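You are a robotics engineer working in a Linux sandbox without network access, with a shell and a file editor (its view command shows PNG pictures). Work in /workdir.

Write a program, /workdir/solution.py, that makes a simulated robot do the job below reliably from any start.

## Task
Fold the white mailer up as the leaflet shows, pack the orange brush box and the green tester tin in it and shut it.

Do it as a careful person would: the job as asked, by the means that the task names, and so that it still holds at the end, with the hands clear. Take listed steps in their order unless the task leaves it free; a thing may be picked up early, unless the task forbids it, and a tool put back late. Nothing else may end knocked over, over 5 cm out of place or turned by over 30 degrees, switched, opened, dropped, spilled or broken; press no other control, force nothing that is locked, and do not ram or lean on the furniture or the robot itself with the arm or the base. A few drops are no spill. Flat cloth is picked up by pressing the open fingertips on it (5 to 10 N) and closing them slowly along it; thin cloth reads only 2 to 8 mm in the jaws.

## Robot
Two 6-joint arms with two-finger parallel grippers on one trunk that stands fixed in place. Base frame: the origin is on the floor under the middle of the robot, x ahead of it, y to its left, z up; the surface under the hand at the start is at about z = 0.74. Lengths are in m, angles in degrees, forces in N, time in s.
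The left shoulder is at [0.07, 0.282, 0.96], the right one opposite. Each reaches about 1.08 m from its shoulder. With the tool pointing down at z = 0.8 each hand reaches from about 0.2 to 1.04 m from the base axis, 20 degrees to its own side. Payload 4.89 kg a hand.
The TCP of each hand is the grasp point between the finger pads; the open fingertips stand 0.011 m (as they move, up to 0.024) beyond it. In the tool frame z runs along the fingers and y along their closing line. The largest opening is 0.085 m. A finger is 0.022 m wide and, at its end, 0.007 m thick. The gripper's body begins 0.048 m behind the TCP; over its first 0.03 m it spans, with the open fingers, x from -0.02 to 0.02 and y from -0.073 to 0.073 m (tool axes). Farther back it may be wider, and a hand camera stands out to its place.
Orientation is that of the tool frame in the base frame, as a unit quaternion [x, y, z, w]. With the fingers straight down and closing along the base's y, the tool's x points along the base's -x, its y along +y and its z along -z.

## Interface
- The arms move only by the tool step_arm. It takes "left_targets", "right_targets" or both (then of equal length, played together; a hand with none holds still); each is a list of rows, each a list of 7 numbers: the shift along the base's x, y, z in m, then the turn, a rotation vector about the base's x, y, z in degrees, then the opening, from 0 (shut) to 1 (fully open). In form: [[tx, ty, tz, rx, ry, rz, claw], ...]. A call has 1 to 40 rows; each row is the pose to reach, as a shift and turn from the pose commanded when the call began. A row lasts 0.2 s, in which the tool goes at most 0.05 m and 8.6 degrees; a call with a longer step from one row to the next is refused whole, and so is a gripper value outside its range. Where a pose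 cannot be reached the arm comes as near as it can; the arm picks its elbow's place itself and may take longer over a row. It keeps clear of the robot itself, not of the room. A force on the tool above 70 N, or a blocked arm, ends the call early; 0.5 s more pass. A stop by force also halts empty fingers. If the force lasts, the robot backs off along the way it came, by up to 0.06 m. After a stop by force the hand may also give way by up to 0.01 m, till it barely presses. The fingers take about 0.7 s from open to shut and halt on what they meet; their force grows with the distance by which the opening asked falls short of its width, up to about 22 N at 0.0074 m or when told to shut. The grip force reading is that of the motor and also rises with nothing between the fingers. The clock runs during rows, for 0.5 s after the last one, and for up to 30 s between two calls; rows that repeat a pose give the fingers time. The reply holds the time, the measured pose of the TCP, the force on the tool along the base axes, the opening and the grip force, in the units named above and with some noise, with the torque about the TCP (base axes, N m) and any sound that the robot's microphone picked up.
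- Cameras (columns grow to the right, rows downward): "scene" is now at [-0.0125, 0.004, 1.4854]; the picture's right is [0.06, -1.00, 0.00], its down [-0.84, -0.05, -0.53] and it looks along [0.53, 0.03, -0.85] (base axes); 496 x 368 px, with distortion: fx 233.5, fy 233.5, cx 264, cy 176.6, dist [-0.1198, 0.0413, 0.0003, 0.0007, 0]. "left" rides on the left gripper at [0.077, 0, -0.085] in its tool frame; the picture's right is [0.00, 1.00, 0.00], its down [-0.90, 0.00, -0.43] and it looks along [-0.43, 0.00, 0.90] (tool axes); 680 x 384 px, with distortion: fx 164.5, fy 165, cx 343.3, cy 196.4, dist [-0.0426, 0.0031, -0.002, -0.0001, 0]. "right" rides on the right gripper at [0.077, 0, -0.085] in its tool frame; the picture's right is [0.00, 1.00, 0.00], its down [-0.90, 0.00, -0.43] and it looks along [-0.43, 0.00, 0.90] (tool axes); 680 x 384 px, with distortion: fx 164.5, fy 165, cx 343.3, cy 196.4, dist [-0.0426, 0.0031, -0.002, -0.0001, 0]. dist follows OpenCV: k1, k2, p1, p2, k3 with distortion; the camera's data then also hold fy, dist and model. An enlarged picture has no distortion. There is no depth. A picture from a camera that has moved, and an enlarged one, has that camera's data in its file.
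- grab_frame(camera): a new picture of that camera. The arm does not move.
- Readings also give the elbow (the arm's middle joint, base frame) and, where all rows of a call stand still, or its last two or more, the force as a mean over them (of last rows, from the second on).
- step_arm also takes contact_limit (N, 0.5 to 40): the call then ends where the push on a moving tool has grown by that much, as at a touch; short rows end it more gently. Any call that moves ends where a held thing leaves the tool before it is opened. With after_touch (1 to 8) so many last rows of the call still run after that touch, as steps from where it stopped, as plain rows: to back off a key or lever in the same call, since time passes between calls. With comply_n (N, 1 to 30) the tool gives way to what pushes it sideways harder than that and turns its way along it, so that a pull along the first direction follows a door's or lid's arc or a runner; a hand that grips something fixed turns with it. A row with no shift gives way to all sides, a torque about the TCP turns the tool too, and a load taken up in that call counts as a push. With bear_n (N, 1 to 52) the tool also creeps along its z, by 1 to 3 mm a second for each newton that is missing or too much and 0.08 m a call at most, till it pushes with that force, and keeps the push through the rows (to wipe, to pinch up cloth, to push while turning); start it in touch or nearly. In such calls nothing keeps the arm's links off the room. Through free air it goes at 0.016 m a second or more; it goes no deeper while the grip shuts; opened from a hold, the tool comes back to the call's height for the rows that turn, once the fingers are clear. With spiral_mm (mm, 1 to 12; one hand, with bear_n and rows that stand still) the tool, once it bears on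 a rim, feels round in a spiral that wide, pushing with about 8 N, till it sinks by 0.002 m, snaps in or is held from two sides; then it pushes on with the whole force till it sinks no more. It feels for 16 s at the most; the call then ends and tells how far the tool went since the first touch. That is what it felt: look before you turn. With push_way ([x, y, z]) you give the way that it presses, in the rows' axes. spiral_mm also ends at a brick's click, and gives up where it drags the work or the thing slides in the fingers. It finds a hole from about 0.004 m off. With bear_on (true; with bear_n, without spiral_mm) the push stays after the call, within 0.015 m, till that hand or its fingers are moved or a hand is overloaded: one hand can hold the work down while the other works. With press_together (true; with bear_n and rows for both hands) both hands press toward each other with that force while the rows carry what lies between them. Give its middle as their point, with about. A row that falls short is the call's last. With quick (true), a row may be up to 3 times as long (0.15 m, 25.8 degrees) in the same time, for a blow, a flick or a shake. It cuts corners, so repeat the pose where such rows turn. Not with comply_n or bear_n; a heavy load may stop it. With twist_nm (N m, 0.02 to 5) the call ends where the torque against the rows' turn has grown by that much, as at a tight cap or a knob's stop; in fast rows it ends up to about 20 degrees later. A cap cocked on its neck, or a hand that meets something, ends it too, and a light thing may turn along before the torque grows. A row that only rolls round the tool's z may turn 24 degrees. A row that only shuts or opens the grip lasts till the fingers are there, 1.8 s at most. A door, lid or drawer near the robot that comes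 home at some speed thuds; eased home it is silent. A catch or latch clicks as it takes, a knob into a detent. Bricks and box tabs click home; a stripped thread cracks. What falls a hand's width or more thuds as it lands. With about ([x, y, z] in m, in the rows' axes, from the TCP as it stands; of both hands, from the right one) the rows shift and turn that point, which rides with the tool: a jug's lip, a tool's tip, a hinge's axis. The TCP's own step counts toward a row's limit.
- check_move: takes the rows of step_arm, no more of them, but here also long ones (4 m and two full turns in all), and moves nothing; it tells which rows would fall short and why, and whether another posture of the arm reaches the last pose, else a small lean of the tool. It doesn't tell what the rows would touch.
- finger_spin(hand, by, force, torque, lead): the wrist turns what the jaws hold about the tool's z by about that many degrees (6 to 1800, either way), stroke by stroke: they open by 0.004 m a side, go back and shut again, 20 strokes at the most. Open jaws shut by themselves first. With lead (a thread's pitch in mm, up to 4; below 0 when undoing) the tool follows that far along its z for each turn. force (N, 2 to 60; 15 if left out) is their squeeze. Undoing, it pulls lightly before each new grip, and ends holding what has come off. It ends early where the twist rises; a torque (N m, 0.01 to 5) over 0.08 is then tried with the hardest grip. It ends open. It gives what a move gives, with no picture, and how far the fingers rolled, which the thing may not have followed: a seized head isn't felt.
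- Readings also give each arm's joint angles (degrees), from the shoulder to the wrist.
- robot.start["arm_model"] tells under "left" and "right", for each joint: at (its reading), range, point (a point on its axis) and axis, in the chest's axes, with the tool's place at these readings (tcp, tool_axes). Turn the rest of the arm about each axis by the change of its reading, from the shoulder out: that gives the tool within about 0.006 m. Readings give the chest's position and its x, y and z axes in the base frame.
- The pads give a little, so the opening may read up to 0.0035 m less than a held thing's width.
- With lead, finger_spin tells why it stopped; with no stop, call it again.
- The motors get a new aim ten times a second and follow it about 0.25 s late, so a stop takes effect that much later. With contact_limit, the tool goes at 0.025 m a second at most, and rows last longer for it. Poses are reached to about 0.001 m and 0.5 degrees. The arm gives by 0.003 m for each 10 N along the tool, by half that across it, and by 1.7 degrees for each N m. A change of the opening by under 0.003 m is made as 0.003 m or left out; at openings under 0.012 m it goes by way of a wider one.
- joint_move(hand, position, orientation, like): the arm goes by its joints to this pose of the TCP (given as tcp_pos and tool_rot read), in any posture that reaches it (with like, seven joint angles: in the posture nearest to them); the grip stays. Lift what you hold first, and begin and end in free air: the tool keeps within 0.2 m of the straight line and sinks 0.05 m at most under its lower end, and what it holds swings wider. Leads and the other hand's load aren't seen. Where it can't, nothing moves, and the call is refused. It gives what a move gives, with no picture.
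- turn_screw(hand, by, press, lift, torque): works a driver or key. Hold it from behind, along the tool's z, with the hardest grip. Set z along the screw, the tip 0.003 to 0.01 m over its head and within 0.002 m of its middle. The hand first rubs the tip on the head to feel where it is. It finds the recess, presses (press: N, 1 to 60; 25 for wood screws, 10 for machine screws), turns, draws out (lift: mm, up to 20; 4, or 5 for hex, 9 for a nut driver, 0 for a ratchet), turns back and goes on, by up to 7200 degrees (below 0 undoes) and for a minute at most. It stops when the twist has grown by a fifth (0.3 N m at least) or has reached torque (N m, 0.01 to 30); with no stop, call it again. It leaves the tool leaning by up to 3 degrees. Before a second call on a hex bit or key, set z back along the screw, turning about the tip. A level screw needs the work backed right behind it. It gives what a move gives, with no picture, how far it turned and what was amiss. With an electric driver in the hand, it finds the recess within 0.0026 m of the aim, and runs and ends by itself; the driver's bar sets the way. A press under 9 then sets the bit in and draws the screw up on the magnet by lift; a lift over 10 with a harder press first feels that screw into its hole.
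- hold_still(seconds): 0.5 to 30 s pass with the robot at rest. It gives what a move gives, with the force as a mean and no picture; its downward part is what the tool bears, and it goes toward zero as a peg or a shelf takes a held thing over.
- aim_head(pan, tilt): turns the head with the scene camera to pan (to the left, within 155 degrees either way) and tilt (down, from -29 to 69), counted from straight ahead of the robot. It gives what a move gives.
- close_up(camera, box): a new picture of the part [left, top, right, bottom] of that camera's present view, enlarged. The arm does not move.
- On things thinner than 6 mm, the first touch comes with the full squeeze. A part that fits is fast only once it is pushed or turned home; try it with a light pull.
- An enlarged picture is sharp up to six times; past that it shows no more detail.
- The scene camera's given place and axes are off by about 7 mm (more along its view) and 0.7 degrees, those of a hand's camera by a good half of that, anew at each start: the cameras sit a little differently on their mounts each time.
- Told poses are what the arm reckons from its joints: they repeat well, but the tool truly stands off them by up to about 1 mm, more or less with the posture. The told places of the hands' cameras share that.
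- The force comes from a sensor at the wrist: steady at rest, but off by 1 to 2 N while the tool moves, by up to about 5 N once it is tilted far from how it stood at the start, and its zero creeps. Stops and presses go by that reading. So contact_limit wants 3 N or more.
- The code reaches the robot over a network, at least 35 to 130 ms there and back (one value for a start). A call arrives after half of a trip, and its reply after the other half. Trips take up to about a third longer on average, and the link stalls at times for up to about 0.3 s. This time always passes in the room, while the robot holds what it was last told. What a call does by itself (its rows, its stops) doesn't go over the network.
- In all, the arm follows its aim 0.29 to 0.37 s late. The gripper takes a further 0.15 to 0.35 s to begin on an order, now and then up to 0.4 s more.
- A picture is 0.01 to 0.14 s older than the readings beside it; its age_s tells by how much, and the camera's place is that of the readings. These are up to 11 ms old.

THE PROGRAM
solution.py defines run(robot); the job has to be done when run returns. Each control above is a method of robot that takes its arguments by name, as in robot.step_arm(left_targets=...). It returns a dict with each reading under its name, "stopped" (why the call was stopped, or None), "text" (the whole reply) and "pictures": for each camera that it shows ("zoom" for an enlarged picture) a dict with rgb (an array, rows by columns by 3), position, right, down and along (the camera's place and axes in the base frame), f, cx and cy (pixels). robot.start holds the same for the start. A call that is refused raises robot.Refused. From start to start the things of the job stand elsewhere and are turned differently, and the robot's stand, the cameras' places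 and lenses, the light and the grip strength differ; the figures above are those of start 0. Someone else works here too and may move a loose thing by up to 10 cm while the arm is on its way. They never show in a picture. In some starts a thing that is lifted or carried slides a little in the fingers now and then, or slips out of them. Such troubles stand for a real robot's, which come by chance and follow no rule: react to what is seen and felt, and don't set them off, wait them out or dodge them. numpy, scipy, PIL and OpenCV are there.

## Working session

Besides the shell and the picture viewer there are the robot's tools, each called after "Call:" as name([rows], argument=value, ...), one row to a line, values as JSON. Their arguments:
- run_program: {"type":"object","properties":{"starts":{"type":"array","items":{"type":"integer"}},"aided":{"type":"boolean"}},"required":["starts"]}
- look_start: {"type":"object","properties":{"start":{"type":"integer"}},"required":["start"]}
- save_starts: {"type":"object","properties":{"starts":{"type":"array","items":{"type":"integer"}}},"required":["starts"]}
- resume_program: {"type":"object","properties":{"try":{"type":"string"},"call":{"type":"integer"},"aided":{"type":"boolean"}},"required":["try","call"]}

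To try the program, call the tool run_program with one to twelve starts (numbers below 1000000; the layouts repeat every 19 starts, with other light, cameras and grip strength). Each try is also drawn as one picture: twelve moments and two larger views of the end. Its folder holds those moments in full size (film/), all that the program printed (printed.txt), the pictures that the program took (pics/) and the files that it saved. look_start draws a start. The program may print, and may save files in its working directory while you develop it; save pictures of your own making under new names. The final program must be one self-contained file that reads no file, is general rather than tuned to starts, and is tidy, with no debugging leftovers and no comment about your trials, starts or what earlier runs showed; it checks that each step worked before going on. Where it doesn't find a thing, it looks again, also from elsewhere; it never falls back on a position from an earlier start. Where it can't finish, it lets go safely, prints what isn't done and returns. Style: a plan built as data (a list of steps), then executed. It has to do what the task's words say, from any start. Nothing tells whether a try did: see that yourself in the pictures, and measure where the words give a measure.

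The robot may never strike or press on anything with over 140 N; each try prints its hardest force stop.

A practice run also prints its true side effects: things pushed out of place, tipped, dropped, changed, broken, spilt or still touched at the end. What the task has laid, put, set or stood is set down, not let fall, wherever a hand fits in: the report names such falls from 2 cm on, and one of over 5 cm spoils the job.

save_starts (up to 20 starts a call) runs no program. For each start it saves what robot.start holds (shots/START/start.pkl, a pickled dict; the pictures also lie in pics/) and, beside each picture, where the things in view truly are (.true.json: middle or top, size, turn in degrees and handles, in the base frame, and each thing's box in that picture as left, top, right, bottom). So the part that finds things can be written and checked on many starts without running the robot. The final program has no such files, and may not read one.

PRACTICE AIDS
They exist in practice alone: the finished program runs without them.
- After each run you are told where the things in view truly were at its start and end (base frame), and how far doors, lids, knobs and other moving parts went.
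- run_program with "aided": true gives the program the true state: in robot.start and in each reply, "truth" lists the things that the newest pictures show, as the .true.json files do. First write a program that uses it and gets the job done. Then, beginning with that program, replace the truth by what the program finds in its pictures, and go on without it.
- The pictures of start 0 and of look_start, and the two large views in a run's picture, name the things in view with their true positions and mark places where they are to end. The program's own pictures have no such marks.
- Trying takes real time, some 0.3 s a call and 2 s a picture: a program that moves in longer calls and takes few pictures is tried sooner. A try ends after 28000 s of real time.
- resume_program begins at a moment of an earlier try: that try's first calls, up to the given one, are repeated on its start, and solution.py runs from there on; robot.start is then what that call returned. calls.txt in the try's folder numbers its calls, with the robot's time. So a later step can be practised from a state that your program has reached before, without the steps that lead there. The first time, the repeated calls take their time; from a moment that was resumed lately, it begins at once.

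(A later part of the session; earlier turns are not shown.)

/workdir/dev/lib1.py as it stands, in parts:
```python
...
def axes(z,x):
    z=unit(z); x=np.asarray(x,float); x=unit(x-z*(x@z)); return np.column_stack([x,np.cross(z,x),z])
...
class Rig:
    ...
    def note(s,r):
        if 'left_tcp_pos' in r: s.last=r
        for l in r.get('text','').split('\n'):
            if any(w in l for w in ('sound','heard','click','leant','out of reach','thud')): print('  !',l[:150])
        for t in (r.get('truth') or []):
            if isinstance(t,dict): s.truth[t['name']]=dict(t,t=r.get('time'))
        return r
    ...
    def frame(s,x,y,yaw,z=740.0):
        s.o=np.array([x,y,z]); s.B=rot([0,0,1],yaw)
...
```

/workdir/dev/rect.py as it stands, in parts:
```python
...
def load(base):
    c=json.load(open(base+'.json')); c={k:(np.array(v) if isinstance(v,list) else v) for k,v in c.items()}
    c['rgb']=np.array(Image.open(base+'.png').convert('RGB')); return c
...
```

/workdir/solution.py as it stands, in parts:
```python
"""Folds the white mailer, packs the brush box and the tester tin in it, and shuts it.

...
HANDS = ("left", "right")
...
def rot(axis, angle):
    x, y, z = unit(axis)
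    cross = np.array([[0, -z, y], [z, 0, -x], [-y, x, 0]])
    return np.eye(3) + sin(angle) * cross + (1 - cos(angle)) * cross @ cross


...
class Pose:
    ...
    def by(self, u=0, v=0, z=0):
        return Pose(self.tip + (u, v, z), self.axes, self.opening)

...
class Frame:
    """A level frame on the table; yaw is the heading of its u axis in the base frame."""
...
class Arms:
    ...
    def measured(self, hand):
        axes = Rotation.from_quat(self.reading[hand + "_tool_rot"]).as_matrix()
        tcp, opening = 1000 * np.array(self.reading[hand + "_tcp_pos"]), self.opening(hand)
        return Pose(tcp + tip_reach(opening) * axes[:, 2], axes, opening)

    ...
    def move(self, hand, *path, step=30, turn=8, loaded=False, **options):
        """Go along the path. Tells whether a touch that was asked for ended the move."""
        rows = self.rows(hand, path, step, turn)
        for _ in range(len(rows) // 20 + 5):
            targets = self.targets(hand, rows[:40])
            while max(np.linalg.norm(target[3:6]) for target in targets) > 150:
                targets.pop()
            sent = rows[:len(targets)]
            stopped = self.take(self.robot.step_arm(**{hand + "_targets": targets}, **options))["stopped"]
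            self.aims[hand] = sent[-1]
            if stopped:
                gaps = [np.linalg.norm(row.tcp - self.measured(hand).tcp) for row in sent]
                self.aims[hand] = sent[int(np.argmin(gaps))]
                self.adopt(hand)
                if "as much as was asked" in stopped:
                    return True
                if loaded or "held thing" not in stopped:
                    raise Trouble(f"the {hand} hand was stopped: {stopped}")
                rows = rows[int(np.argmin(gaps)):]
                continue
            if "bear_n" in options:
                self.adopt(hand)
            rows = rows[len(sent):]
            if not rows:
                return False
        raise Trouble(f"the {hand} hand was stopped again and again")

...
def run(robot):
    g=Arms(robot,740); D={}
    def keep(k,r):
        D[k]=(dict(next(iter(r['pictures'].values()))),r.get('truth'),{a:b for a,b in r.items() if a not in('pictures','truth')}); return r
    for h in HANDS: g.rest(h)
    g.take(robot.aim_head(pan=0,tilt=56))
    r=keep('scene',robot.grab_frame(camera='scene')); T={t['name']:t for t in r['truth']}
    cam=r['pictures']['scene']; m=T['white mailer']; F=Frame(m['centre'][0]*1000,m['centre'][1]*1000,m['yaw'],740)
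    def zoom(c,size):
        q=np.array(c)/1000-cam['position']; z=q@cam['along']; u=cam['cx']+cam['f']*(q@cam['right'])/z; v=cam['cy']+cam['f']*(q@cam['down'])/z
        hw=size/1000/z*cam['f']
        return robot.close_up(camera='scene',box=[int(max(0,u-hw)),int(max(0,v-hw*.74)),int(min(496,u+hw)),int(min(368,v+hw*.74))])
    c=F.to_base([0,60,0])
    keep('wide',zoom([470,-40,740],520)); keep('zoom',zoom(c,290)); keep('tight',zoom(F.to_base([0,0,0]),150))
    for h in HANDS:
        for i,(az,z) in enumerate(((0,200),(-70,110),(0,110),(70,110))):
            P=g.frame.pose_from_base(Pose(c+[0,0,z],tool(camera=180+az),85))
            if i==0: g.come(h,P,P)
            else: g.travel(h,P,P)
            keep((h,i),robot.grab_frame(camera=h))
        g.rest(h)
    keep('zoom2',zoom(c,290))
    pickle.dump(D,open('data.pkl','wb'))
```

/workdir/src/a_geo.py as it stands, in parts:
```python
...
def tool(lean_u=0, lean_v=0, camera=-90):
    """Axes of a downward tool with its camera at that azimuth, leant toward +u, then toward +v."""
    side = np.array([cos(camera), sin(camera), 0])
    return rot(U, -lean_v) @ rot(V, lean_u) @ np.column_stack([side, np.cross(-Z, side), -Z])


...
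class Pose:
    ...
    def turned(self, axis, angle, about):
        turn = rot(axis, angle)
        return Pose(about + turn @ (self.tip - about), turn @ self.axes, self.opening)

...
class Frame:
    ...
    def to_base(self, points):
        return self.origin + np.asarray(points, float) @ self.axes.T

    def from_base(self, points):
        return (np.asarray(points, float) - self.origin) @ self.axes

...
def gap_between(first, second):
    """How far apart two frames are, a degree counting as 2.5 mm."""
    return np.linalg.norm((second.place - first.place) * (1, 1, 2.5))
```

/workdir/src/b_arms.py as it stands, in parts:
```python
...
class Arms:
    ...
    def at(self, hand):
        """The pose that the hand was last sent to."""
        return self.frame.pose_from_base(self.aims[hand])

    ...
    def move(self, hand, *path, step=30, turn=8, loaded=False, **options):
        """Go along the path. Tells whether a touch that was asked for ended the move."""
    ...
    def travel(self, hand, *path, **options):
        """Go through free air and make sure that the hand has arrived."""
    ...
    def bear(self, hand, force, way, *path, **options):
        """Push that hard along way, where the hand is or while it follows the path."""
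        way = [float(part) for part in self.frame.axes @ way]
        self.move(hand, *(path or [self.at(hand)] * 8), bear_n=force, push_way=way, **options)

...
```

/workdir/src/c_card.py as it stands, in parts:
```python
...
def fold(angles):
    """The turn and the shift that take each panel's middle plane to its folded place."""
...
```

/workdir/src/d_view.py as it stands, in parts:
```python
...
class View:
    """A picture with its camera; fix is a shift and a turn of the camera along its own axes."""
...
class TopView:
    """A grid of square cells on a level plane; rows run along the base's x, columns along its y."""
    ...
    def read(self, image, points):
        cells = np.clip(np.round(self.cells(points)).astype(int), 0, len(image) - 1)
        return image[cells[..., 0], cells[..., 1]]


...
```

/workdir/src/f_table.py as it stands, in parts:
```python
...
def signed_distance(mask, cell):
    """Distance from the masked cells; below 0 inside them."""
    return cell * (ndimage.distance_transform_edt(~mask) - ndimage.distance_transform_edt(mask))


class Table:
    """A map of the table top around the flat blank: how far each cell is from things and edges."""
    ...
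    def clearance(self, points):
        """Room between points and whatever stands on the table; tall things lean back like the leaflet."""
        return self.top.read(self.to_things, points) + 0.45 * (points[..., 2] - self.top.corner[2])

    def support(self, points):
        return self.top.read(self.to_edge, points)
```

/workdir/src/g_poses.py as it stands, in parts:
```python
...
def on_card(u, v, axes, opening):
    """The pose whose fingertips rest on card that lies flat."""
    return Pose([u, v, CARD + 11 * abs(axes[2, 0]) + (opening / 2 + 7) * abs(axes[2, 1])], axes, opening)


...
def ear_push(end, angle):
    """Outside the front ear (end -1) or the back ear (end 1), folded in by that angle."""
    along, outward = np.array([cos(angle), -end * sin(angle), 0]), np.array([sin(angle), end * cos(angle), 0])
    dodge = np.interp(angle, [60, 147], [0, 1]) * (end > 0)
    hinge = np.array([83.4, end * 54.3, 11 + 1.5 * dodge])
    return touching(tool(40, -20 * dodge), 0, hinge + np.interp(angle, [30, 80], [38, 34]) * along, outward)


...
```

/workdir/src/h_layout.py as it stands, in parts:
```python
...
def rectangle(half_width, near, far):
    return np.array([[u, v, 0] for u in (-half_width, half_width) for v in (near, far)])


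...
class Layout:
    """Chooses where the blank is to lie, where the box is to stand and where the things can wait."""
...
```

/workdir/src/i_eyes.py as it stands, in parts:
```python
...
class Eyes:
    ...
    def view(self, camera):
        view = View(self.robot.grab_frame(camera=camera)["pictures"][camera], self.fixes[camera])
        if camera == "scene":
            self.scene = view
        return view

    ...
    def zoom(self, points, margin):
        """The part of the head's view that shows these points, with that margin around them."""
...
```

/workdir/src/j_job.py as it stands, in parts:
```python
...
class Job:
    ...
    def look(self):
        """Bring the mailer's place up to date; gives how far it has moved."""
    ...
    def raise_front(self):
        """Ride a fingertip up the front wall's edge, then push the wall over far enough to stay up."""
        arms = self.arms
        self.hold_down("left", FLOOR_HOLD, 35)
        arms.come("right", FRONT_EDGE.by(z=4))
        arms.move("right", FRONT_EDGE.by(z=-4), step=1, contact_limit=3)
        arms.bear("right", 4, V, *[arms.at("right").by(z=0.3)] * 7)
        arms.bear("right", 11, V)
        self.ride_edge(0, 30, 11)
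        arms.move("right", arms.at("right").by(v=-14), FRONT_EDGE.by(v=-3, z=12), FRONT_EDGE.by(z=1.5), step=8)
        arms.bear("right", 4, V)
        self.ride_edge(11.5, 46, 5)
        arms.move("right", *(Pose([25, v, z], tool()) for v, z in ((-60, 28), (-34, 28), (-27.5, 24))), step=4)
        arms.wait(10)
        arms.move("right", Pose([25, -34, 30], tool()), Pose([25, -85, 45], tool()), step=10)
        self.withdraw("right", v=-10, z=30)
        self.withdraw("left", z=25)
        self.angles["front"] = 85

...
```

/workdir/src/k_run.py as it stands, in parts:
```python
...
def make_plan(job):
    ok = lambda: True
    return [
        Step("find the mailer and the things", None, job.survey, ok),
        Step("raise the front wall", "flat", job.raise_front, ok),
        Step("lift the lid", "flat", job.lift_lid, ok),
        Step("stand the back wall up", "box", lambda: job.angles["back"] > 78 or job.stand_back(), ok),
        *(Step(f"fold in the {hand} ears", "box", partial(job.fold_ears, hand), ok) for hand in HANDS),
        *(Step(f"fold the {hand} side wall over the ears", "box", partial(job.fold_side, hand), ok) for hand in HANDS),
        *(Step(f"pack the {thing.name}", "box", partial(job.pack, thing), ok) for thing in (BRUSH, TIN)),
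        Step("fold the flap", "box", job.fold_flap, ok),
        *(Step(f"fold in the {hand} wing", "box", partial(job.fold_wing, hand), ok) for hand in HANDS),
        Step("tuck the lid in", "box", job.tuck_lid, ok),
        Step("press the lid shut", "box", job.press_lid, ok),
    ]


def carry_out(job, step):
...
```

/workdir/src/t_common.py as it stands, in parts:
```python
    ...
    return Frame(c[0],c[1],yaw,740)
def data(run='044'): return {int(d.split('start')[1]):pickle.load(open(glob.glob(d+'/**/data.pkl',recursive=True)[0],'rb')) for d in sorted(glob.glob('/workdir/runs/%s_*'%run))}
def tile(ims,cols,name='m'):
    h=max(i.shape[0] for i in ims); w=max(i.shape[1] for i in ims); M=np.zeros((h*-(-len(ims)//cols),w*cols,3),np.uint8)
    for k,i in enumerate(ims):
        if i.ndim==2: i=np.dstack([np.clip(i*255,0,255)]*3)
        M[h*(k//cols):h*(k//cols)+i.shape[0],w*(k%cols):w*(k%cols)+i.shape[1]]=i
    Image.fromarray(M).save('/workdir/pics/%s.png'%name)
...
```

```bash
cd /workdir/src; df -h /workdir | tail -1; cat > z_dev.py <<'E'


# ======== development wrapper
import pickle, sys, time, traceback
np.set_printoptions(precision=1, suppress=True, linewidth=200)
LOG = []
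NAMES = {'front wall': 'front', 'back wall': 'back', 'lid': 'lid', 'tuck flap': 'flap'}
for _h in HANDS:
    NAMES.update({f'{_h} outer wall': f'{_h} outer', f'{_h} wall top': f'{_h} top', f'{_h} inner wall': f'{_h} inner', f'{_h} lid wing': f'{_h} wing',
                  f'{_h} front ear': f'{_h} front ear', f'{_h} back ear': f'{_h} back ear'})
def short(n): return n.replace('left ', 'L').replace('right ', 'R').replace('front ear', 'fe').replace('back ear', 'be')
def true_angles(truth): return {NAMES[t['name'][13:]]: t['now'] for t in truth or [] if t['name'][13:] in NAMES and 'now' in t}
def true_frame(truth):
    T = {t['name']: t for t in truth or []}
    if 'white mailer' not in T: return None
    m = T['white mailer']; A = []; Bp = []; an = true_angles(truth); turns, shifts = fold(an); names = list(PANELS)
    for tn, n in NAMES.items():
        t = T.get('white mailer ' + tn); par = PANELS[n].parent; chain = []; p = par
        while p != 'floor': chain.append(p); p = PANELS[p].parent
        if not t or any(c not in an for c in chain) or 'wing' in n: continue
        h = np.array([*PANELS[n].hinge, 0.])
        if 'ear' in n: h[1] = 81 * (1 if 'back' in n else -1)
        i = names.index(par); A.append((turns[i] @ h + shifts[i])[:2]); Bp.append(t['pivot'][:2])
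    if len(A) < 3: return Frame(m['centre'][0] * 1000, m['centre'][1] * 1000, m['yaw'], 740)
    A = np.array(A + [[0, 0]]); Bp = np.array(Bp + [m['centre'][:2]]) * 1000; a = A - A.mean(0); b = Bp - Bp.mean(0)
    yaw = math.degrees(math.atan2((a[:, 0] * b[:, 1] - a[:, 1] * b[:, 0]).sum(), (a * b).sum()))
    return Frame(*(Bp.mean(0) - rot(Z, yaw)[:2, :2] @ A.mean(0)), yaw, 740)
class Spy:
    def __init__(s, r): s.r = r; s.start = r.start; s.Refused = r.Refused; s.truth = None; s.job = None; s.tag = ''; s.n = 0; s.t = 0; s.known = {}
    def __getattr__(s, name):
        def call(**kw):
            r = getattr(s.r, name)(**kw); s.n += 1; s.t = r.get('time', s.t)
            for l in r.get('text', '').split('\n'):
                if any(w in l for w in ('heard', 'leant', 'out of reach')): print('  !%d' % s.n, l[:90])
            if r.get('stopped') and 'as much as' not in r['stopped'] and 'held thing' not in r['stopped']: print('  !%d STOP' % s.n, r['stopped'][:110])
            if name in ('grab_frame', 'close_up'):
                s.truth = r.get('truth'); j = s.job; s.known.update(true_angles(s.truth))
                pic = dict(next(iter(r['pictures'].values()))); pic['rgb'] = cv2.imencode('.png', pic['rgb'])[1]
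                f = sys._getframe(1); who = []
                while f and len(who) < 4: who.append(f.f_code.co_name); f = f.f_back
                LOG.append(dict(n=s.n, tag=s.tag, who=who, camera=kw['camera'], pic=pic, truth=s.truth, known=dict(s.known), fix=j.eyes.fixes[kw['camera']], angles=dict(j.angles),
                                mailer=j.mailer and (*j.mailer.place, j.mailer.origin[2]), hands={h: vars(j.arms.measured(h)) for h in HANDS}))
            return r
        return call
_look = Job.look
def spy_look(self, *a, **k):
    moved = _look(self, *a, **k); spy = self.robot; F = true_frame(spy.truth)
    if F:
        e = self.mailer.place - F.place; an = true_angles(spy.truth)
        bad = ' '.join('%s %.0f/%.0f' % (short(n), self.angles.get(n, 0), x) for n, x in an.items() if abs(x - self.angles.get(n, 0)) > 4)
        if np.abs(e * (1, 1, 2)).max() > 1.6 or bad: print('  look%d' % spy.n, e, bad)
        if CHEAT:
            before = Frame(*LOG[-1]['mailer']); self.mailer = self.arms.frame = Frame(*F.place, self.mailer.origin[2])
            self.angles = {n: an.get(n, LOG[-1]['angles'][n]) for n in LOG[-1]['angles']}; moved = gap_between(before, self.mailer)
    return moved
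Job.look = spy_look
def state(job): return dict(mailer=(*job.mailer.place, job.mailer.origin[2]), angles=job.angles, things={t.name: (*f.place, f.origin[2]) for t, f in job.things.items()},
                            packed=[t.name for t in job.packed], fixes={c: f.tolist() for c, f in job.eyes.fixes.items()},
                            spots=[(*f.place, f.origin[2]) for f in (job.layout.flat_spot, job.layout.box_spot)])
def run(robot):
    spy = Spy(robot); job = spy.job = Job(spy); plan = make_plan(job); states = {}; first = 0; t0 = time.time()
    if RESUME:
        first, S, blob = RESUME; by = {t.name: t for t in (TIN, BRUSH)}
        job.mailer = job.arms.frame = Frame(*S['mailer']); job.angles = S['angles']; job.things = {by[n]: Frame(*f) for n, f in S['things'].items()}
        job.packed = {by[n] for n in S['packed']}; job.eyes.fixes = {c: np.array(f) for c, f in S['fixes'].items()}
        import zlib, base64
        T = Table.__new__(Table); T.top = TopView(np.array([520, -40, S['mailer'][3]]), 560, 4)
        T.to_things, T.to_edge = (signed_distance(m, 4) * k for m, k in zip(np.frombuffer(zlib.decompress(base64.b64decode(blob[0])), bool).reshape(2, 281, 281), (1, -1)))
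        L = job.layout = Layout.__new__(Layout); L.table = T; L.blank = job.mailer; L.shoulders = {h: np.array(p) for h, p in blob[1].items()}
        pts = T.top.points[::2, ::2].reshape(-1, 1, 3); L.origins = pts[(T.support(pts) > 20) & (T.clearance(pts) > 20)][:, None]
        L.flat_spot, L.box_spot = (Frame(*f) for f in S['spots']); job.eyes.view('scene')
    try:
        for number, step in list(enumerate(plan))[first:LAST]:
            spy.tag = step.name; was = dict(spy.known); done = carry_out(job, step)
            if job.layout: states[number + 1] = (spy.n, state(job))
            if number == 0 and done: print('  blank', job.mailer.place, 'z %.1f' % job.mailer.origin[2], 'A', job.layout.flat_spot.place, 'C', job.layout.box_spot.place)
            print(number, '#%d' % spy.n, '%.0fs' % spy.t, step.name[:24], 'ok' if done else 'FAILED', ' '.join('%s %.0f' % (short(n), x) for n, x in spy.known.items() if abs(x - was.get(n, 0)) > 2.5))
            if not done: break
        if job.layout: job.look(); print('END', ' '.join('%s %.0f' % (short(n), x) for n, x in spy.known.items()), 'real %.0f' % (time.time() - t0))
    except Exception: traceback.print_exc(file=sys.stdout)
    finally:
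        import zlib, base64
        blob = job.layout and (base64.b64encode(zlib.compress(np.array([job.layout.table.to_things < 0, job.layout.table.to_edge > 0]).tobytes())).decode(), {h: p.tolist() for h, p in job.layout.shoulders.items()})
        pickle.dump(dict(log=LOG, states=states, blob=blob), open('data.pkl', 'wb'))
E
cat > build.py <<'E'
#!/usr/bin/env python3
"""build.py [final] | [cheat] [last=N] [from=RUNPREFIX:STEP] [extra=file]"""
import sys,glob,pickle,py_compile
a=dict((x.split('=')+[True])[:2] for x in sys.argv[1:])
src=''.join(open(f).read() for f in sorted(glob.glob('/workdir/src/[a-p]_*.py')))
if 'final' not in a:
    res=None
    if 'from' in a:
        r,k=a['from'].split(':'); d=glob.glob('/workdir/runs/'+r+'*')[0]; D=pickle.load(open(glob.glob(d+'/**/data.pkl',recursive=True)[0],'rb'))
        n,S=D['states'][int(k)]; res=(int(k),S,D['blob']); print(d,'call',n)
    src+='\nCHEAT=%s; LAST=%s\nRESUME=%s\n'%('cheat' in a,a.get('last',99),repr(res).replace('np.float64','float'))+open('/workdir/src/z_dev.py').read()
    if 'extra' in a: src+=open(a['extra']).read()
open('/workdir/solution.py','w').write(src); py_compile.compile('/workdir/solution.py',doraise=True); print(src.count('\n'),'lines')
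E
chmod +x build.py; ./build.py cheat
```

```text
/dev/vda        252G  2.0G   80G   3% /
1630 lines
```

Call:
run_program(starts=[0], aided=true)

```text
start 0: the program ran to its end; ended at 358 s after 230 calls; force stops 0; side effects: none; picture: runs/047_start0/film.png
truly, at the start (base frame, m): white mailer middle [0.388, 0.047, 0.741], turned -97.0 degrees; orange brush box middle [0.485, -0.24, 0.748], turned -40.0 degrees; white mailer inside top [0.392, 0.047, 0.742], turned -97.0 degrees; green tester tin middle [0.537, 0.221, 0.748], turned 90.0 degrees; white mailer right lid wing middle [0.536, -0.07, 0.741], turned to 0.0 degrees (shut 90.0, open 0.0); white mailer right back ear middle [0.453, -0.069, 0.741], turned to 0.0 degrees (shut 90.0, open 0.0); white mailer left lid wing middle [0.561, 0.123, 0.741], turned to 0.0 degrees (shut 90.0, open 0.0); white mailer tuck flap middle [0.622, 0.017, 0.741], turned to -0.0 degrees (shut 90.0, open 0.0); white mailer lid middle [0.547, 0.027, 0.741], turned to -0.0 degrees (shut 90.0, open 0.0); white mailer right inner wall middle [0.366, -0.122, 0.741], turned to 0.0 degrees (shut 90.0, open 0.0); white mailer right wall top middle [0.37, -0.094, 0.741], turned to 0.0 degrees (shut 90.0, open 0.0); white mailer left back ear middle [0.48, 0.143, 0.741], turned to 0.0 degrees (shut 90.0, open 0.0); white mailer right outer wall middle [0.374, -0.065, 0.741], turned to -0.0 degrees (shut 90.0, open 0.0); grey outer cup middle [0.525, -0.435, 0.772], turned -90.0 degrees; mailer leaflet middle [0.818, 0.009, 0.873], turned -91.0 degrees; white mailer left inner wall middle [0.41, 0.217, 0.741], turned to 0.0 degrees (shut 90.0, open 0.0)
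truly, at the end (base frame, m): white mailer middle [0.389, 0.042, 0.741], turned -96.0 degrees; orange brush box middle [0.489, -0.287, 0.748], turned 5.0 degrees; white mailer inside top [0.393, 0.042, 0.742], turned -96.0 degrees; green tester tin middle [0.576, 0.24, 0.748], turned 90.0 degrees; white cup liner middle [0.435, -0.43, 0.769], turned -90.0 degrees; green strainer middle [0.345, -0.435, 0.751], turned -90.0 degrees; grey outer cup middle [0.525, -0.435, 0.772], turned -90.0 degrees; yellow cup lid middle [0.355, -0.51, 0.758], turned -90.0 degrees; white mailer left inner wall middle [0.407, 0.212, 0.742], turned to -0.0 degrees (shut 90.0, open 0.0); white mailer left wall top middle [0.404, 0.183, 0.742], turned to -0.0 degrees (shut 90.0, open 0.0); white mailer left outer wall middle [0.401, 0.154, 0.741], turned to 0.5 degrees (shut 90.0, open 0.0); needle spring middle [0.35, -0.585, 0.758], turned -90.0 degrees; white mailer left front ear middle [0.322, 0.156, 0.741], turned to 0.0 degrees (shut 90.0, open 0.0); white mailer right inner wall middle [0.372, -0.128, 0.741], turned to -0.0 degrees (shut 90.0, open 0.0); white mailer left back ear middle [0.479, 0.14, 0.741], turned to 0.0 degrees (shut 90.0, open 0.0); black cup collar middle [0.575, -0.53, 0.748], turned 90.0 degrees
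truly, parts that move: white mailer right lid wing turns from 90 (shut) to 0 (open) degrees: 0 at the start, 0 to 0 on the way, 0 at the end; white mailer right back ear turns from 90 (shut) to 0 (open) degrees: 0 at the start, 0 to 0.1 on the way, 0.1 at the end; white mailer left lid wing turns from 90 (shut) to 0 (open) degrees: 0 at the start, 0 to 0 on the way, 0 at the end; white mailer tuck flap turns from 90 (shut) to 0 (open) degrees: -0 at the start, -0 to -0 on the way, -0 at the end; white mailer lid turns from 90 (shut) to 0 (open) degrees: -0 at the start, -0 to -0 on the way, 0 at the end; white mailer right inner wall turns from 90 (shut) to 0 (open) degrees: 0 at the start, 0 to 0 on the way, -0 at the end; white mailer right wall top turns from 90 (shut) to 0 (open) degrees: 0 at the start, 0 to 0 on the way, -0 at the end; white mailer left back ear turns from 90 (shut) to 0 (open) degrees: 0 at the start, 0 to 0 on the way, 0 at the end
  blank [388.4  47.  -97.5] z 739.8 A [392.  40. -90.] C [480.   0. -90.]
0 #34 52s find the mailer and the  ok 
raise the front wall: the mailer does not come to its place
raise the front wall: the mailer does not come to its place
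raise the front wall: the mailer does not come to its place
1 #229 358s raise the front wall FAILED 
END Linner -0 Ltop -0 Louter 0 Lfe 0 Lbe 0 Rinner -0 Lwing 0 back 0 lid 0 front 0 Rbe 0 Router 0 Rwing 0 Rtop -0 Rfe 0 flap -0 real 558
```

```bash
cd /workdir; cat > src/ld.py <<'E'
exec(open('/workdir/src/t_common.py').read())
_src=open('/workdir/src/z_dev.py').read(); exec(_src[_src.index("NAMES = "):_src.index("class Spy")])
def load(prefix):
    for d in sorted(glob.glob('/workdir/runs/%s*'%prefix)):
        fs=glob.glob(d+'/**/data.pkl',recursive=True)
        if not fs: continue
        for L in pickle.load(open(fs[0],'rb'))['log']:
            L['run']=d.split('/')[-1]; yield L
def view_of(L):
    p=dict(L['pic']); p['rgb']=cv2.imdecode(p['rgb'],cv2.IMREAD_COLOR); return View(p,L['fix'])
E
cd src; python3 - <<'E'
exec(open('ld.py').read())
ims=[]
for L in load('047'):
    if 'look' in L['who']:
        F=true_frame(L['truth']); print(L['n'],L['who'][3],F.place,[h['tip'] for h in L['hands'].values()])
        if len(ims)<6: ims.append(view_of(L).rgb)
tile(ims,3)
E
sed -n 55,75p ../runs/047*/calls.txt
```

```text
35 prepare [387.99  47.23 -97.46] [array([400.18, 359.94, 975.02]), array([ 399.64, -359.4 ,  974.82])]
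63 approach [388.13  47.12 -97.44] [array([402.21,  45.97, 766.59]), array([ 400.1 , -359.68,  975.02])]
70 prepare [388.96  45.11 -96.85] [array([400.  , 359.65, 973.98]), array([ 400.2 , -359.58,  975.02])]
74 approach [388.68  45.27 -96.96] [array([404.01,  43.59, 767.19]), array([ 400.1 , -359.68,  975.02])]
81 prepare [389.02  44.32 -96.66] [array([399.35, 359.75, 974.31]), array([ 400.2 , -359.58,  975.02])]
85 approach [388.54  44.48 -96.83] [array([404.1 ,  43.09, 766.5 ]), array([ 400.1 , -359.78,  975.02])]
92 prepare [387.92  43.87 -96.88] [array([399.5 , 359.8 , 975.32]), array([ 400.1 , -359.68,  975.02])]
96 approach [388.33  43.79 -96.78] [array([402.9 ,  41.96, 766.39]), array([ 400.2 , -359.78,  975.02])]
103 prepare [387.96  43.36 -96.85] [array([399.64, 359.86, 974.92]), array([ 400.22, -359.58,  975.02])]
107 approach [388.33  43.47 -96.76] [array([402.91,  42.19, 766.29]), array([ 400.1 , -359.68,  975.02])]
116 prepare [387.96  43.11 -96.85] [array([399.2 , 360.02, 974.92]), array([ 400.1 , -359.68,  975.02])]
120 approach [388.46  43.16 -96.65] [array([403.41,  40.74, 766.59]), array([ 400.1 , -359.68,  975.02])]
127 prepare [388.9   43.   -96.26] [array([400.02, 360.08, 975.02]), array([ 400.2 , -359.68,  975.02])]
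131 approach [388.55  43.02 -96.36] [array([403.17,  41.83, 766.19]), array([ 400.1 , -359.68,  975.02])]
138 prepare [388.9   43.   -96.26] [array([400.3 , 359.75, 974.74]), array([ 400.2 , -359.58,  975.02])]
142 approach [388.62  43.02 -96.4 ] [array([403.4 ,  41.36, 767.27]), array([ 400.1 , -359.68,  975.02])]
149 prepare [388.9   43.   -96.26] [array([399.44, 359.78, 975.22]), array([ 400.1 , -359.68,  975.02])]
153 approach [389.02  43.01 -96.31] [array([404.31,  41.23, 766.67]), array([ 400.1 , -359.68,  975.02])]
160 prepare [388.86  42.76 -96.29] [array([399.75, 359.53, 974.49]), array([ 400.2 , -359.58,  975.02])]
164 approach [389.2   42.59 -96.14] [array([404.24,  41.09, 766.49]), array([ 400.1 , -359.68,  975.02])]
173 prepare [388.86  42.76 -96.29] [array([400.65, 360.27, 974.71]), array([ 400.1 , -359.68,  975.02])]
177 approach [389.2   42.59 -96.14] [array([403.3 ,  41.13, 766.97]), array([ 400.2 , -359.78,  975.02])]
184 prepare [389.    42.22 -96.05] [array([399.58, 359.93, 975.01]), array([ 400.2 , -359.58,  975.02])]
188 approach [389.25  42.31 -96.  ] [array([403.9 ,  40.52, 766.97]), array([ 400.1 , -359.68,  975.02])]
195 prepare [389.    42.22 -96.05] [array([399.56, 359.43, 975.12]), array([ 400.12, -359.58,  975.02])]
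199 approach [389.23  42.34 -95.97] [array([404.56,  40.89, 766.89]), array([ 400.1 , -359.68,  975.02])]
206 prepare [389.    41.97 -96.05] [array([400.02, 359.73, 974.62]), array([ 400.2 , -359.58,  975.02])]
210 approach [389.08  42.15 -95.93] [array([404.24,  40.12, 767.59]), array([ 400.1 , -359.68,  975.02])]
217 prepare [389.    41.97 -96.05] [array([399.82, 360.1 , 974.48]), array([ 400.12, -359.58,  975.12])]
221 approach [389.1   41.94 -95.88] [array([403.87,  40.79, 765.99]), array([ 400.1 , -359.78,  975.02])]
230 run [389.    41.97 -96.05] [array([399.9 , 360.7 , 974.84]), array([ 400.1 , -359.68,  975.02])]
55 88.5 s step_arm
56 89.5 s step_arm
57 90.9 s step_arm
58 92.0 s step_arm
59 94.6 s step_arm
60 96.1 s step_arm
61 99.3 s step_arm
62 103.7 s step_arm
63 103.8 s close_up
64 105.6 s step_arm
65 108.0 s step_arm
66 109.4 s step_arm
67 110.4 s step_arm
68 111.4 s step_arm
69 114.7 s step_arm
70 114.8 s close_up
71 115.3 s close_up
72 115.7 s close_up
73 120.1 s step_arm
74 120.2 s close_up
75 122.1 s step_arm
```

View /workdir/pics/m.png

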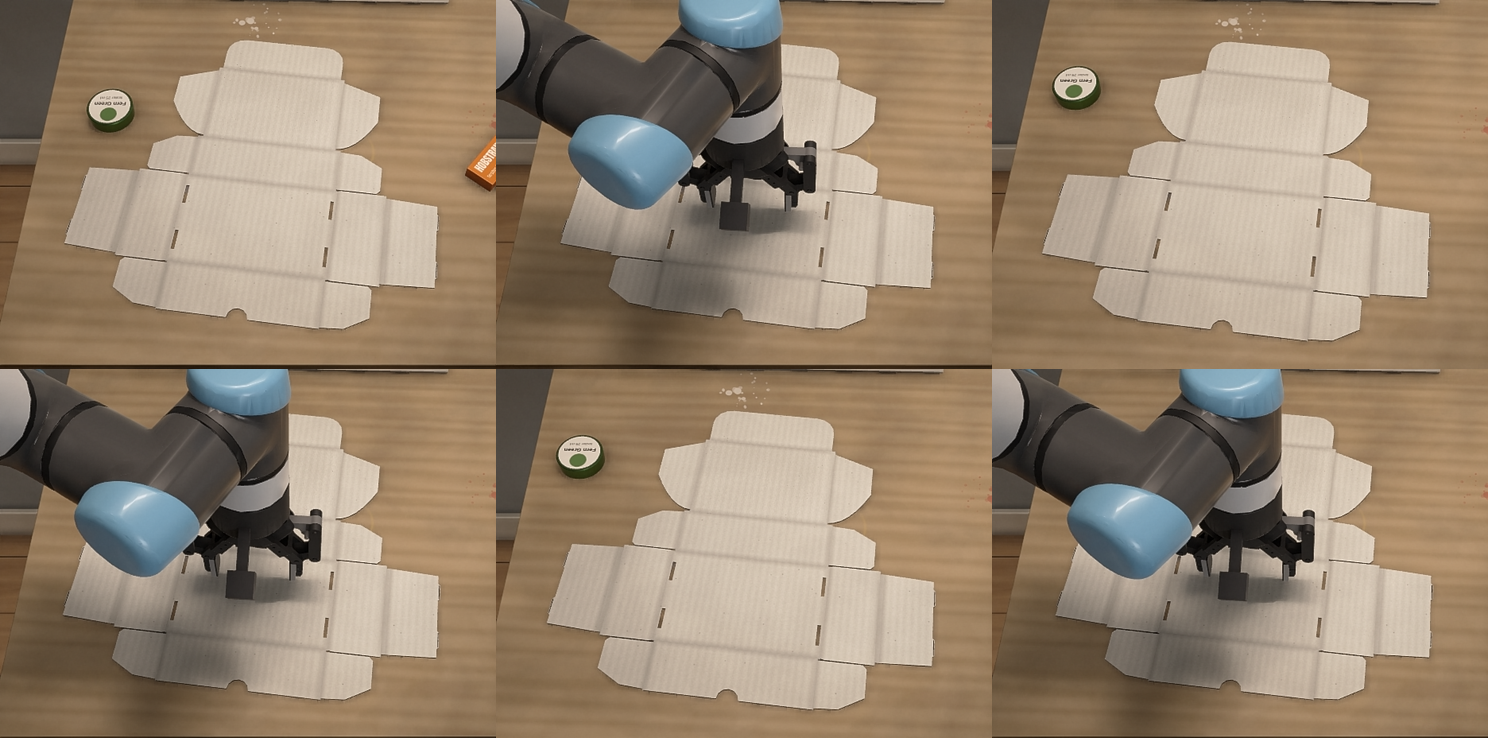

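```bash
cd /workdir/src; cat > x1.py <<'E'
def run(robot):
    spy=Spy(robot); job=spy.job=Job(spy); a=job.arms; job.eyes.view('scene'); a.frame=job.mailer=Frame(388,47,-97.4,739.8)
    def where():
        job.eyes.zoom(job.mailer.to_base(rectangle(100,-60,60)),20); return true_frame(spy.truth).place
    h='left'
    for name,R,w,F,d in (('vert',tool(),75,12,(25,0)),('vert',tool(),75,4,(25,0)),('vert',tool(),75,30,(0,25)),('shut',tool(),0,12,(0,-25)),
                       ('leanu',tool(-30),75,12,(25,0)),('leanu',tool(-30),75,12,(-25,0)),('leanv',tool(0,-30),75,12,(0,25))):
        P=on_card(0,10,R,w); a.travel(h,P.by(z=15),P.by(z=3)); a.bear(h,F,-Z); P=a.at(h); w0=where() if name=='vert' and F==12 else w1
        f0=a.frame.axes.T@a.reading[h+'_force']
        a.bear(h,F,-Z,P.by(*d),step=2); f=a.frame.axes.T@a.reading[h+'_force']; Q=a.at(h); w1=where()
        print(name,F,d,'z %.1f'%P.tip[2],'moved',Q.tip-P.tip,'F0',f0,'F',f,'blank',w1-w0)
        a.move(h,Q.by(z=15))
E
./build.py extra=x1.py
```

```text
1642 lines
```

Call:
resume_program(try="047_start0", call=63, aided=true)

```text
start 0: the program ran to its end; ended at 169 s after 43 calls; force stops 0; side effects: none; picture: runs/048_start0/film.png
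truly, at the start (base frame, m): white mailer middle [0.388, 0.047, 0.741], turned -97.0 degrees; orange brush box middle [0.485, -0.24, 0.748], turned -40.0 degrees; white mailer inside top [0.392, 0.047, 0.742], turned -97.0 degrees; green tester tin middle [0.537, 0.221, 0.748], turned 90.0 degrees; white mailer right lid wing middle [0.536, -0.07, 0.741], turned to 0.0 degrees (shut 90.0, open 0.0); white mailer right back ear middle [0.453, -0.069, 0.741], turned to 0.0 degrees (shut 90.0, open 0.0); white mailer left lid wing middle [0.561, 0.123, 0.741], turned to 0.0 degrees (shut 90.0, open 0.0); white mailer tuck flap middle [0.622, 0.017, 0.741], turned to -0.0 degrees (shut 90.0, open 0.0); white mailer lid middle [0.547, 0.027, 0.741], turned to -0.0 degrees (shut 90.0, open 0.0); white mailer right inner wall middle [0.366, -0.122, 0.741], turned to 0.0 degrees (shut 90.0, open 0.0); white mailer right wall top middle [0.37, -0.094, 0.741], turned to 0.0 degrees (shut 90.0, open 0.0); white mailer left back ear middle [0.48, 0.143, 0.741], turned to 0.0 degrees (shut 90.0, open 0.0); white mailer right outer wall middle [0.374, -0.065, 0.741], turned to -0.0 degrees (shut 90.0, open 0.0); grey outer cup middle [0.525, -0.435, 0.772], turned -90.0 degrees; mailer leaflet middle [0.818, 0.009, 0.873], turned -91.0 degrees; white mailer left inner wall middle [0.41, 0.217, 0.741], turned to 0.0 degrees (shut 90.0, open 0.0)
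truly, at the end (base frame, m): white mailer middle [0.398, 0.01, 0.741], turned -97.0 degrees; orange brush box middle [0.489, -0.287, 0.748], turned 5.0 degrees; white mailer inside top [0.402, 0.009, 0.742], turned -97.0 degrees; green tester tin middle [0.576, 0.24, 0.748], turned 90.0 degrees; white mailer left outer wall middle [0.412, 0.122, 0.741], turned to 0.0 degrees (shut 90.0, open 0.0); white mailer back wall middle [0.478, 0.0, 0.741], turned to 0.0 degrees (shut 90.0, open 0.0); white mailer left back ear middle [0.49, 0.106, 0.741], turned to 0.2 degrees (shut 90.0, open 0.0); white mailer front wall middle [0.319, 0.02, 0.741], turned to 0.6 degrees (shut 90.0, open 0.0); white mailer left wall top middle [0.416, 0.151, 0.741], turned to 0.8 degrees (shut 90.0, open 0.0); white mailer left front ear middle [0.333, 0.126, 0.741], turned to 0.3 degrees (shut 90.0, open 0.0); white mailer left inner wall middle [0.419, 0.18, 0.741], turned to 0.0 degrees (shut 90.0, open 0.0); white mailer right outer wall middle [0.384, -0.102, 0.741], turned to 0.0 degrees (shut 90.0, open 0.0); white mailer lid middle [0.557, -0.01, 0.741], turned to 0.0 degrees (shut 90.0, open 0.0); white mailer right back ear middle [0.463, -0.106, 0.741], turned to 0.4 degrees (shut 90.0, open 0.0); white mailer left lid wing middle [0.571, 0.087, 0.741], turned to 0.0 degrees (shut 90.0, open 0.0); white mailer right front ear middle [0.307, -0.086, 0.741], turned to 0.3 degrees (shut 90.0, open 0.0)
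truly, parts that move: white mailer right lid wing turns from 90 (shut) to 0 (open) degrees: 0 at the start, 0 to 0 on the way, 0 at the end; white mailer right back ear turns from 90 (shut) to 0 (open) degrees: 0 at the start, 0 to 0.4 on the way, 0.4 at the end; white mailer left lid wing turns from 90 (shut) to 0 (open) degrees: 0 at the start, 0 to 0 on the way, 0 at the end; white mailer tuck flap turns from 90 (shut) to 0 (open) degrees: -0 at the start, -0 to -0 on the way, -0 at the end; white mailer lid turns from 90 (shut) to 0 (open) degrees: -0 at the start, -0.2 to -0 on the way, 0 at the end; white mailer right inner wall turns from 90 (shut) to 0 (open) degrees: 0 at the start, 0 to 0 on the way, 0 at the end; white mailer right wall top turns from 90 (shut) to 0 (open) degrees: 0 at the start, -0.1 to 0 on the way, -0 at the end; white mailer left back ear turns from 90 (shut) to 0 (open) degrees: 0 at the start, 0 to 0.2 on the way, 0.2 at the end
vert 12 (25, 0) z 1.0 moved [23.3  0.5 -1. ] F0 [-1.4 -2.1 11.7] F [-4.9 -1.8 13. ] blank [ -0.1 -10.6   0.3]
vert 4 (25, 0) z 1.8 moved [25.2  0.3 -0. ] F0 [-0.  -0.6  3.6] F [-1.9 -0.7  3.8] blank [ -0.3 -10.    0.4]
vert 30 (0, 25) z -1.8 moved [  0.6  23.5 -19.1] F0 [-1.6 -5.7 29. ] F [-0.7 -8.  20.2] blank [ 3.4 -0.4 -0.2]
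shut 12 (0, -25) z 1.4 moved [  0.  -21.5   0.1] F0 [-1.8 -3.6 13.7] F [-0.9  4.9 11.3] blank [-9.3  5.5 -0.3]
leanu 12 (25, 0) z 11.5 moved [23.6  0.7 -8.5] F0 [-1.6  1.6  3.6] F [-5.9  0.5 12.4] blank [ -3.1 -29.6   0.3]
leanu 12 (-25, 0) z 12.5 moved [-23.9   0.   -8.7] F0 [-1.6  2.1  3.3] F [ 4.5  1.2 14.1] blank [ 1.1 10.4  0.2]
leanv 12 (0, 25) z 6.1 moved [ 0.7 22.9 -2. ] F0 [ 0.7  2.3 12.2] F [ 1.4 -2.4  9.7] blank [17.7 -2.5 -0.4]
```

```bash
cd /workdir/src; cat > x1.py <<'E'
def run(robot):
    spy=Spy(robot); job=spy.job=Job(spy); a=job.arms; job.eyes.view('scene'); a.frame=job.mailer=Frame(388,47,-97.4,739.8)
    def where():
        job.eyes.zoom(job.mailer.to_base(rectangle(100,-60,60)),20); return true_frame(spy.truth)
    h='left'; w1=a.frame
    for name,R,w,F,d,t in (('v-40',tool(0,-40,90)[:, :]*1 if False else tool(0,-35),70,8,(40,0),0),('v-35',tool(0,-35),70,8,(0,0),20),('v-35',tool(0,-35),70,3,(0,-30),0),
                       ('u-45',tool(-45,0,0),70,8,(0,30),0),('u-45',tool(-45,0,0),70,8,(0,0),-20),('u-45',tool(-45,0,0),70,15,(-30,0),0),('u-10',tool(-10,0,0),70,6,(30,0),0)):
        a.frame=w0=w1; P=on_card(0,10,R,w); a.travel(h,P.by(z=15),P.by(z=3)); a.bear(h,F,-Z); P=a.at(h)
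        a.bear(h,F,-Z,P.by(*d).turned(Z,t,P.tip),step=4,turn=2); f=a.frame.axes.T@a.reading[h+'_force']; Q=a.at(h); w1=where()
        print(name,F,d,t,'z %.1f'%P.tip[2],'moved',Q.tip-P.tip,'F',f,'blank',w0.from_base(w1.origin)[:2],'%.1f'%(w1.yaw-w0.yaw))
        a.move(h,Q.by(z=15))
E
./build.py extra=x1.py
```

```text
1641 lines
```

Call:
resume_program(try="047_start0", call=63, aided=true)

```text
start 0: the program ran to its end; ended at 163 s after 39 calls; force stops 0; side effects: none; picture: runs/049_start0/film.png
truly, at the start (base frame, m): white mailer middle [0.388, 0.047, 0.741], turned -97.0 degrees; orange brush box middle [0.485, -0.24, 0.748], turned -40.0 degrees; white mailer inside top [0.392, 0.047, 0.742], turned -97.0 degrees; green tester tin middle [0.537, 0.221, 0.748], turned 90.0 degrees; white mailer right lid wing middle [0.536, -0.07, 0.741], turned to 0.0 degrees (shut 90.0, open 0.0); white mailer right back ear middle [0.453, -0.069, 0.741], turned to 0.0 degrees (shut 90.0, open 0.0); white mailer left lid wing middle [0.561, 0.123, 0.741], turned to 0.0 degrees (shut 90.0, open 0.0); white mailer tuck flap middle [0.622, 0.017, 0.741], turned to -0.0 degrees (shut 90.0, open 0.0); white mailer lid middle [0.547, 0.027, 0.741], turned to -0.0 degrees (shut 90.0, open 0.0); white mailer right inner wall middle [0.366, -0.122, 0.741], turned to 0.0 degrees (shut 90.0, open 0.0); white mailer right wall top middle [0.37, -0.094, 0.741], turned to 0.0 degrees (shut 90.0, open 0.0); white mailer left back ear middle [0.48, 0.143, 0.741], turned to 0.0 degrees (shut 90.0, open 0.0); white mailer right outer wall middle [0.374, -0.065, 0.741], turned to -0.0 degrees (shut 90.0, open 0.0); grey outer cup middle [0.525,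 -0.435, 0.772], turned -90.0 degrees; mailer leaflet middle [0.818, 0.009, 0.873], turned -91.0 degrees; white mailer left inner wall middle [0.41, 0.217, 0.741], turned to 0.0 degrees (shut 90.0, open 0.0)
truly, at the end (base frame, m): white mailer middle [0.396, 0.023, 0.741], turned -96.0 degrees; orange brush box middle [0.489, -0.287, 0.748], turned 5.0 degrees; white mailer inside top [0.4, 0.022, 0.742], turned -96.0 degrees; green tester tin middle [0.576, 0.24, 0.748], turned 90.0 degrees; white mailer back wall middle [0.476, 0.015, 0.741], turned to 0.0 degrees (shut 90.0, open 0.0); white mailer front wall middle [0.316, 0.031, 0.741], turned to 0.3 degrees (shut 90.0, open 0.0); white mailer right outer wall middle [0.385, -0.09, 0.741], turned to 0.0 degrees (shut 90.0, open 0.0); white mailer right back ear middle [0.464, -0.091, 0.741], turned to 0.3 degrees (shut 90.0, open 0.0); white mailer left outer wall middle [0.407, 0.135, 0.741], turned to 0.0 degrees (shut 90.0, open 0.0); white mailer right front ear middle [0.307, -0.076, 0.741], turned to 0.2 degrees (shut 90.0, open 0.0); white mailer right wall top middle [0.382, -0.119, 0.741], turned to 0.0 degrees (shut 90.0, open 0.0); white mailer left back ear middle [0.485, 0.121, 0.741], turned to 0.4 degrees (shut 90.0, open 0.0); white mailer left front ear middle [0.328, 0.137, 0.741], turned to 0.3 degrees (shut 90.0, open 0.0); white mailer left wall top middle [0.41, 0.164, 0.741], turned to -0.0 degrees (shut 90.0, open 0.0); white mailer lid middle [0.555, 0.007, 0.741], turned to 0.0 degrees (shut 90.0, open 0.0); white mailer right inner wall middle [0.379, -0.148, 0.741], turned to -0.0 degrees (shut 90.0, open 0.0)
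truly, parts that move: white mailer right lid wing turns from 90 (shut) to 0 (open) degrees: 0 at the start, 0 to 0 on the way, 0 at the end; white mailer right back ear turns from 90 (shut) to 0 (open) degrees: 0 at the start, 0 to 0.3 on the way, 0.3 at the end; white mailer left lid wing turns from 90 (shut) to 0 (open) degrees: 0 at the start, 0 to 0 on the way, 0 at the end; white mailer tuck flap turns from 90 (shut) to 0 (open) degrees: -0 at the start, -0 to -0 on the way, -0 at the end; white mailer lid turns from 90 (shut) to 0 (open) degrees: -0 at the start, -0 to -0 on the way, 0 at the end; white mailer right inner wall turns from 90 (shut) to 0 (open) degrees: 0 at the start, 0 to 0 on the way, -0 at the end; white mailer right wall top turns from 90 (shut) to 0 (open) degrees: 0 at the start, 0 to 0 on the way, 0 at the end; white mailer left back ear turns from 90 (shut) to 0 (open) degrees: 0 at the start, 0 to 0.4 on the way, 0.4 at the end
v-40 8 (40, 0) 0 z 7.9 moved [38.9 -0.6 -0.1] F [-1.5  0.4  6.9] blank [22.3  0.8] 1.5
v-35 8 (0, 0) 20 z 7.7 moved [-0.7 -0.1  0.2] F [0.2 1.  7.4] blank [ 0.6 -0.6] 0.6
v-35 3 (0, -30) 0 z 8.1 moved [ -1.  -29.4  -0. ] F [1.4 1.8 2.1] blank [-0.8 -8.7] 0.3
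u-45 8 (0, 30) 0 z 9.2 moved [-0.3 29.1 -0.2] F [ 1.  -0.9  6. ] blank [ 1.1 17.4] -0.8
u-45 8 (0, 0) -20 z 9.1 moved [ 1.2 -0.2  0. ] F [ 0.6 -1.   8.3] blank [-0.2  0.1] -0.2
u-45 15 (-30, 0) 0 z 8.7 moved [-27.9   0.5   0.1] F [ 5.8  1.5 14.4] blank [-18.    0.9] -0.2
u-10 6 (30, 0) 0 z 3.2 moved [29.7 -0.  -0.6] F [-2.9  0.5  5.9] blank [18.3  0.8] 0.5
```

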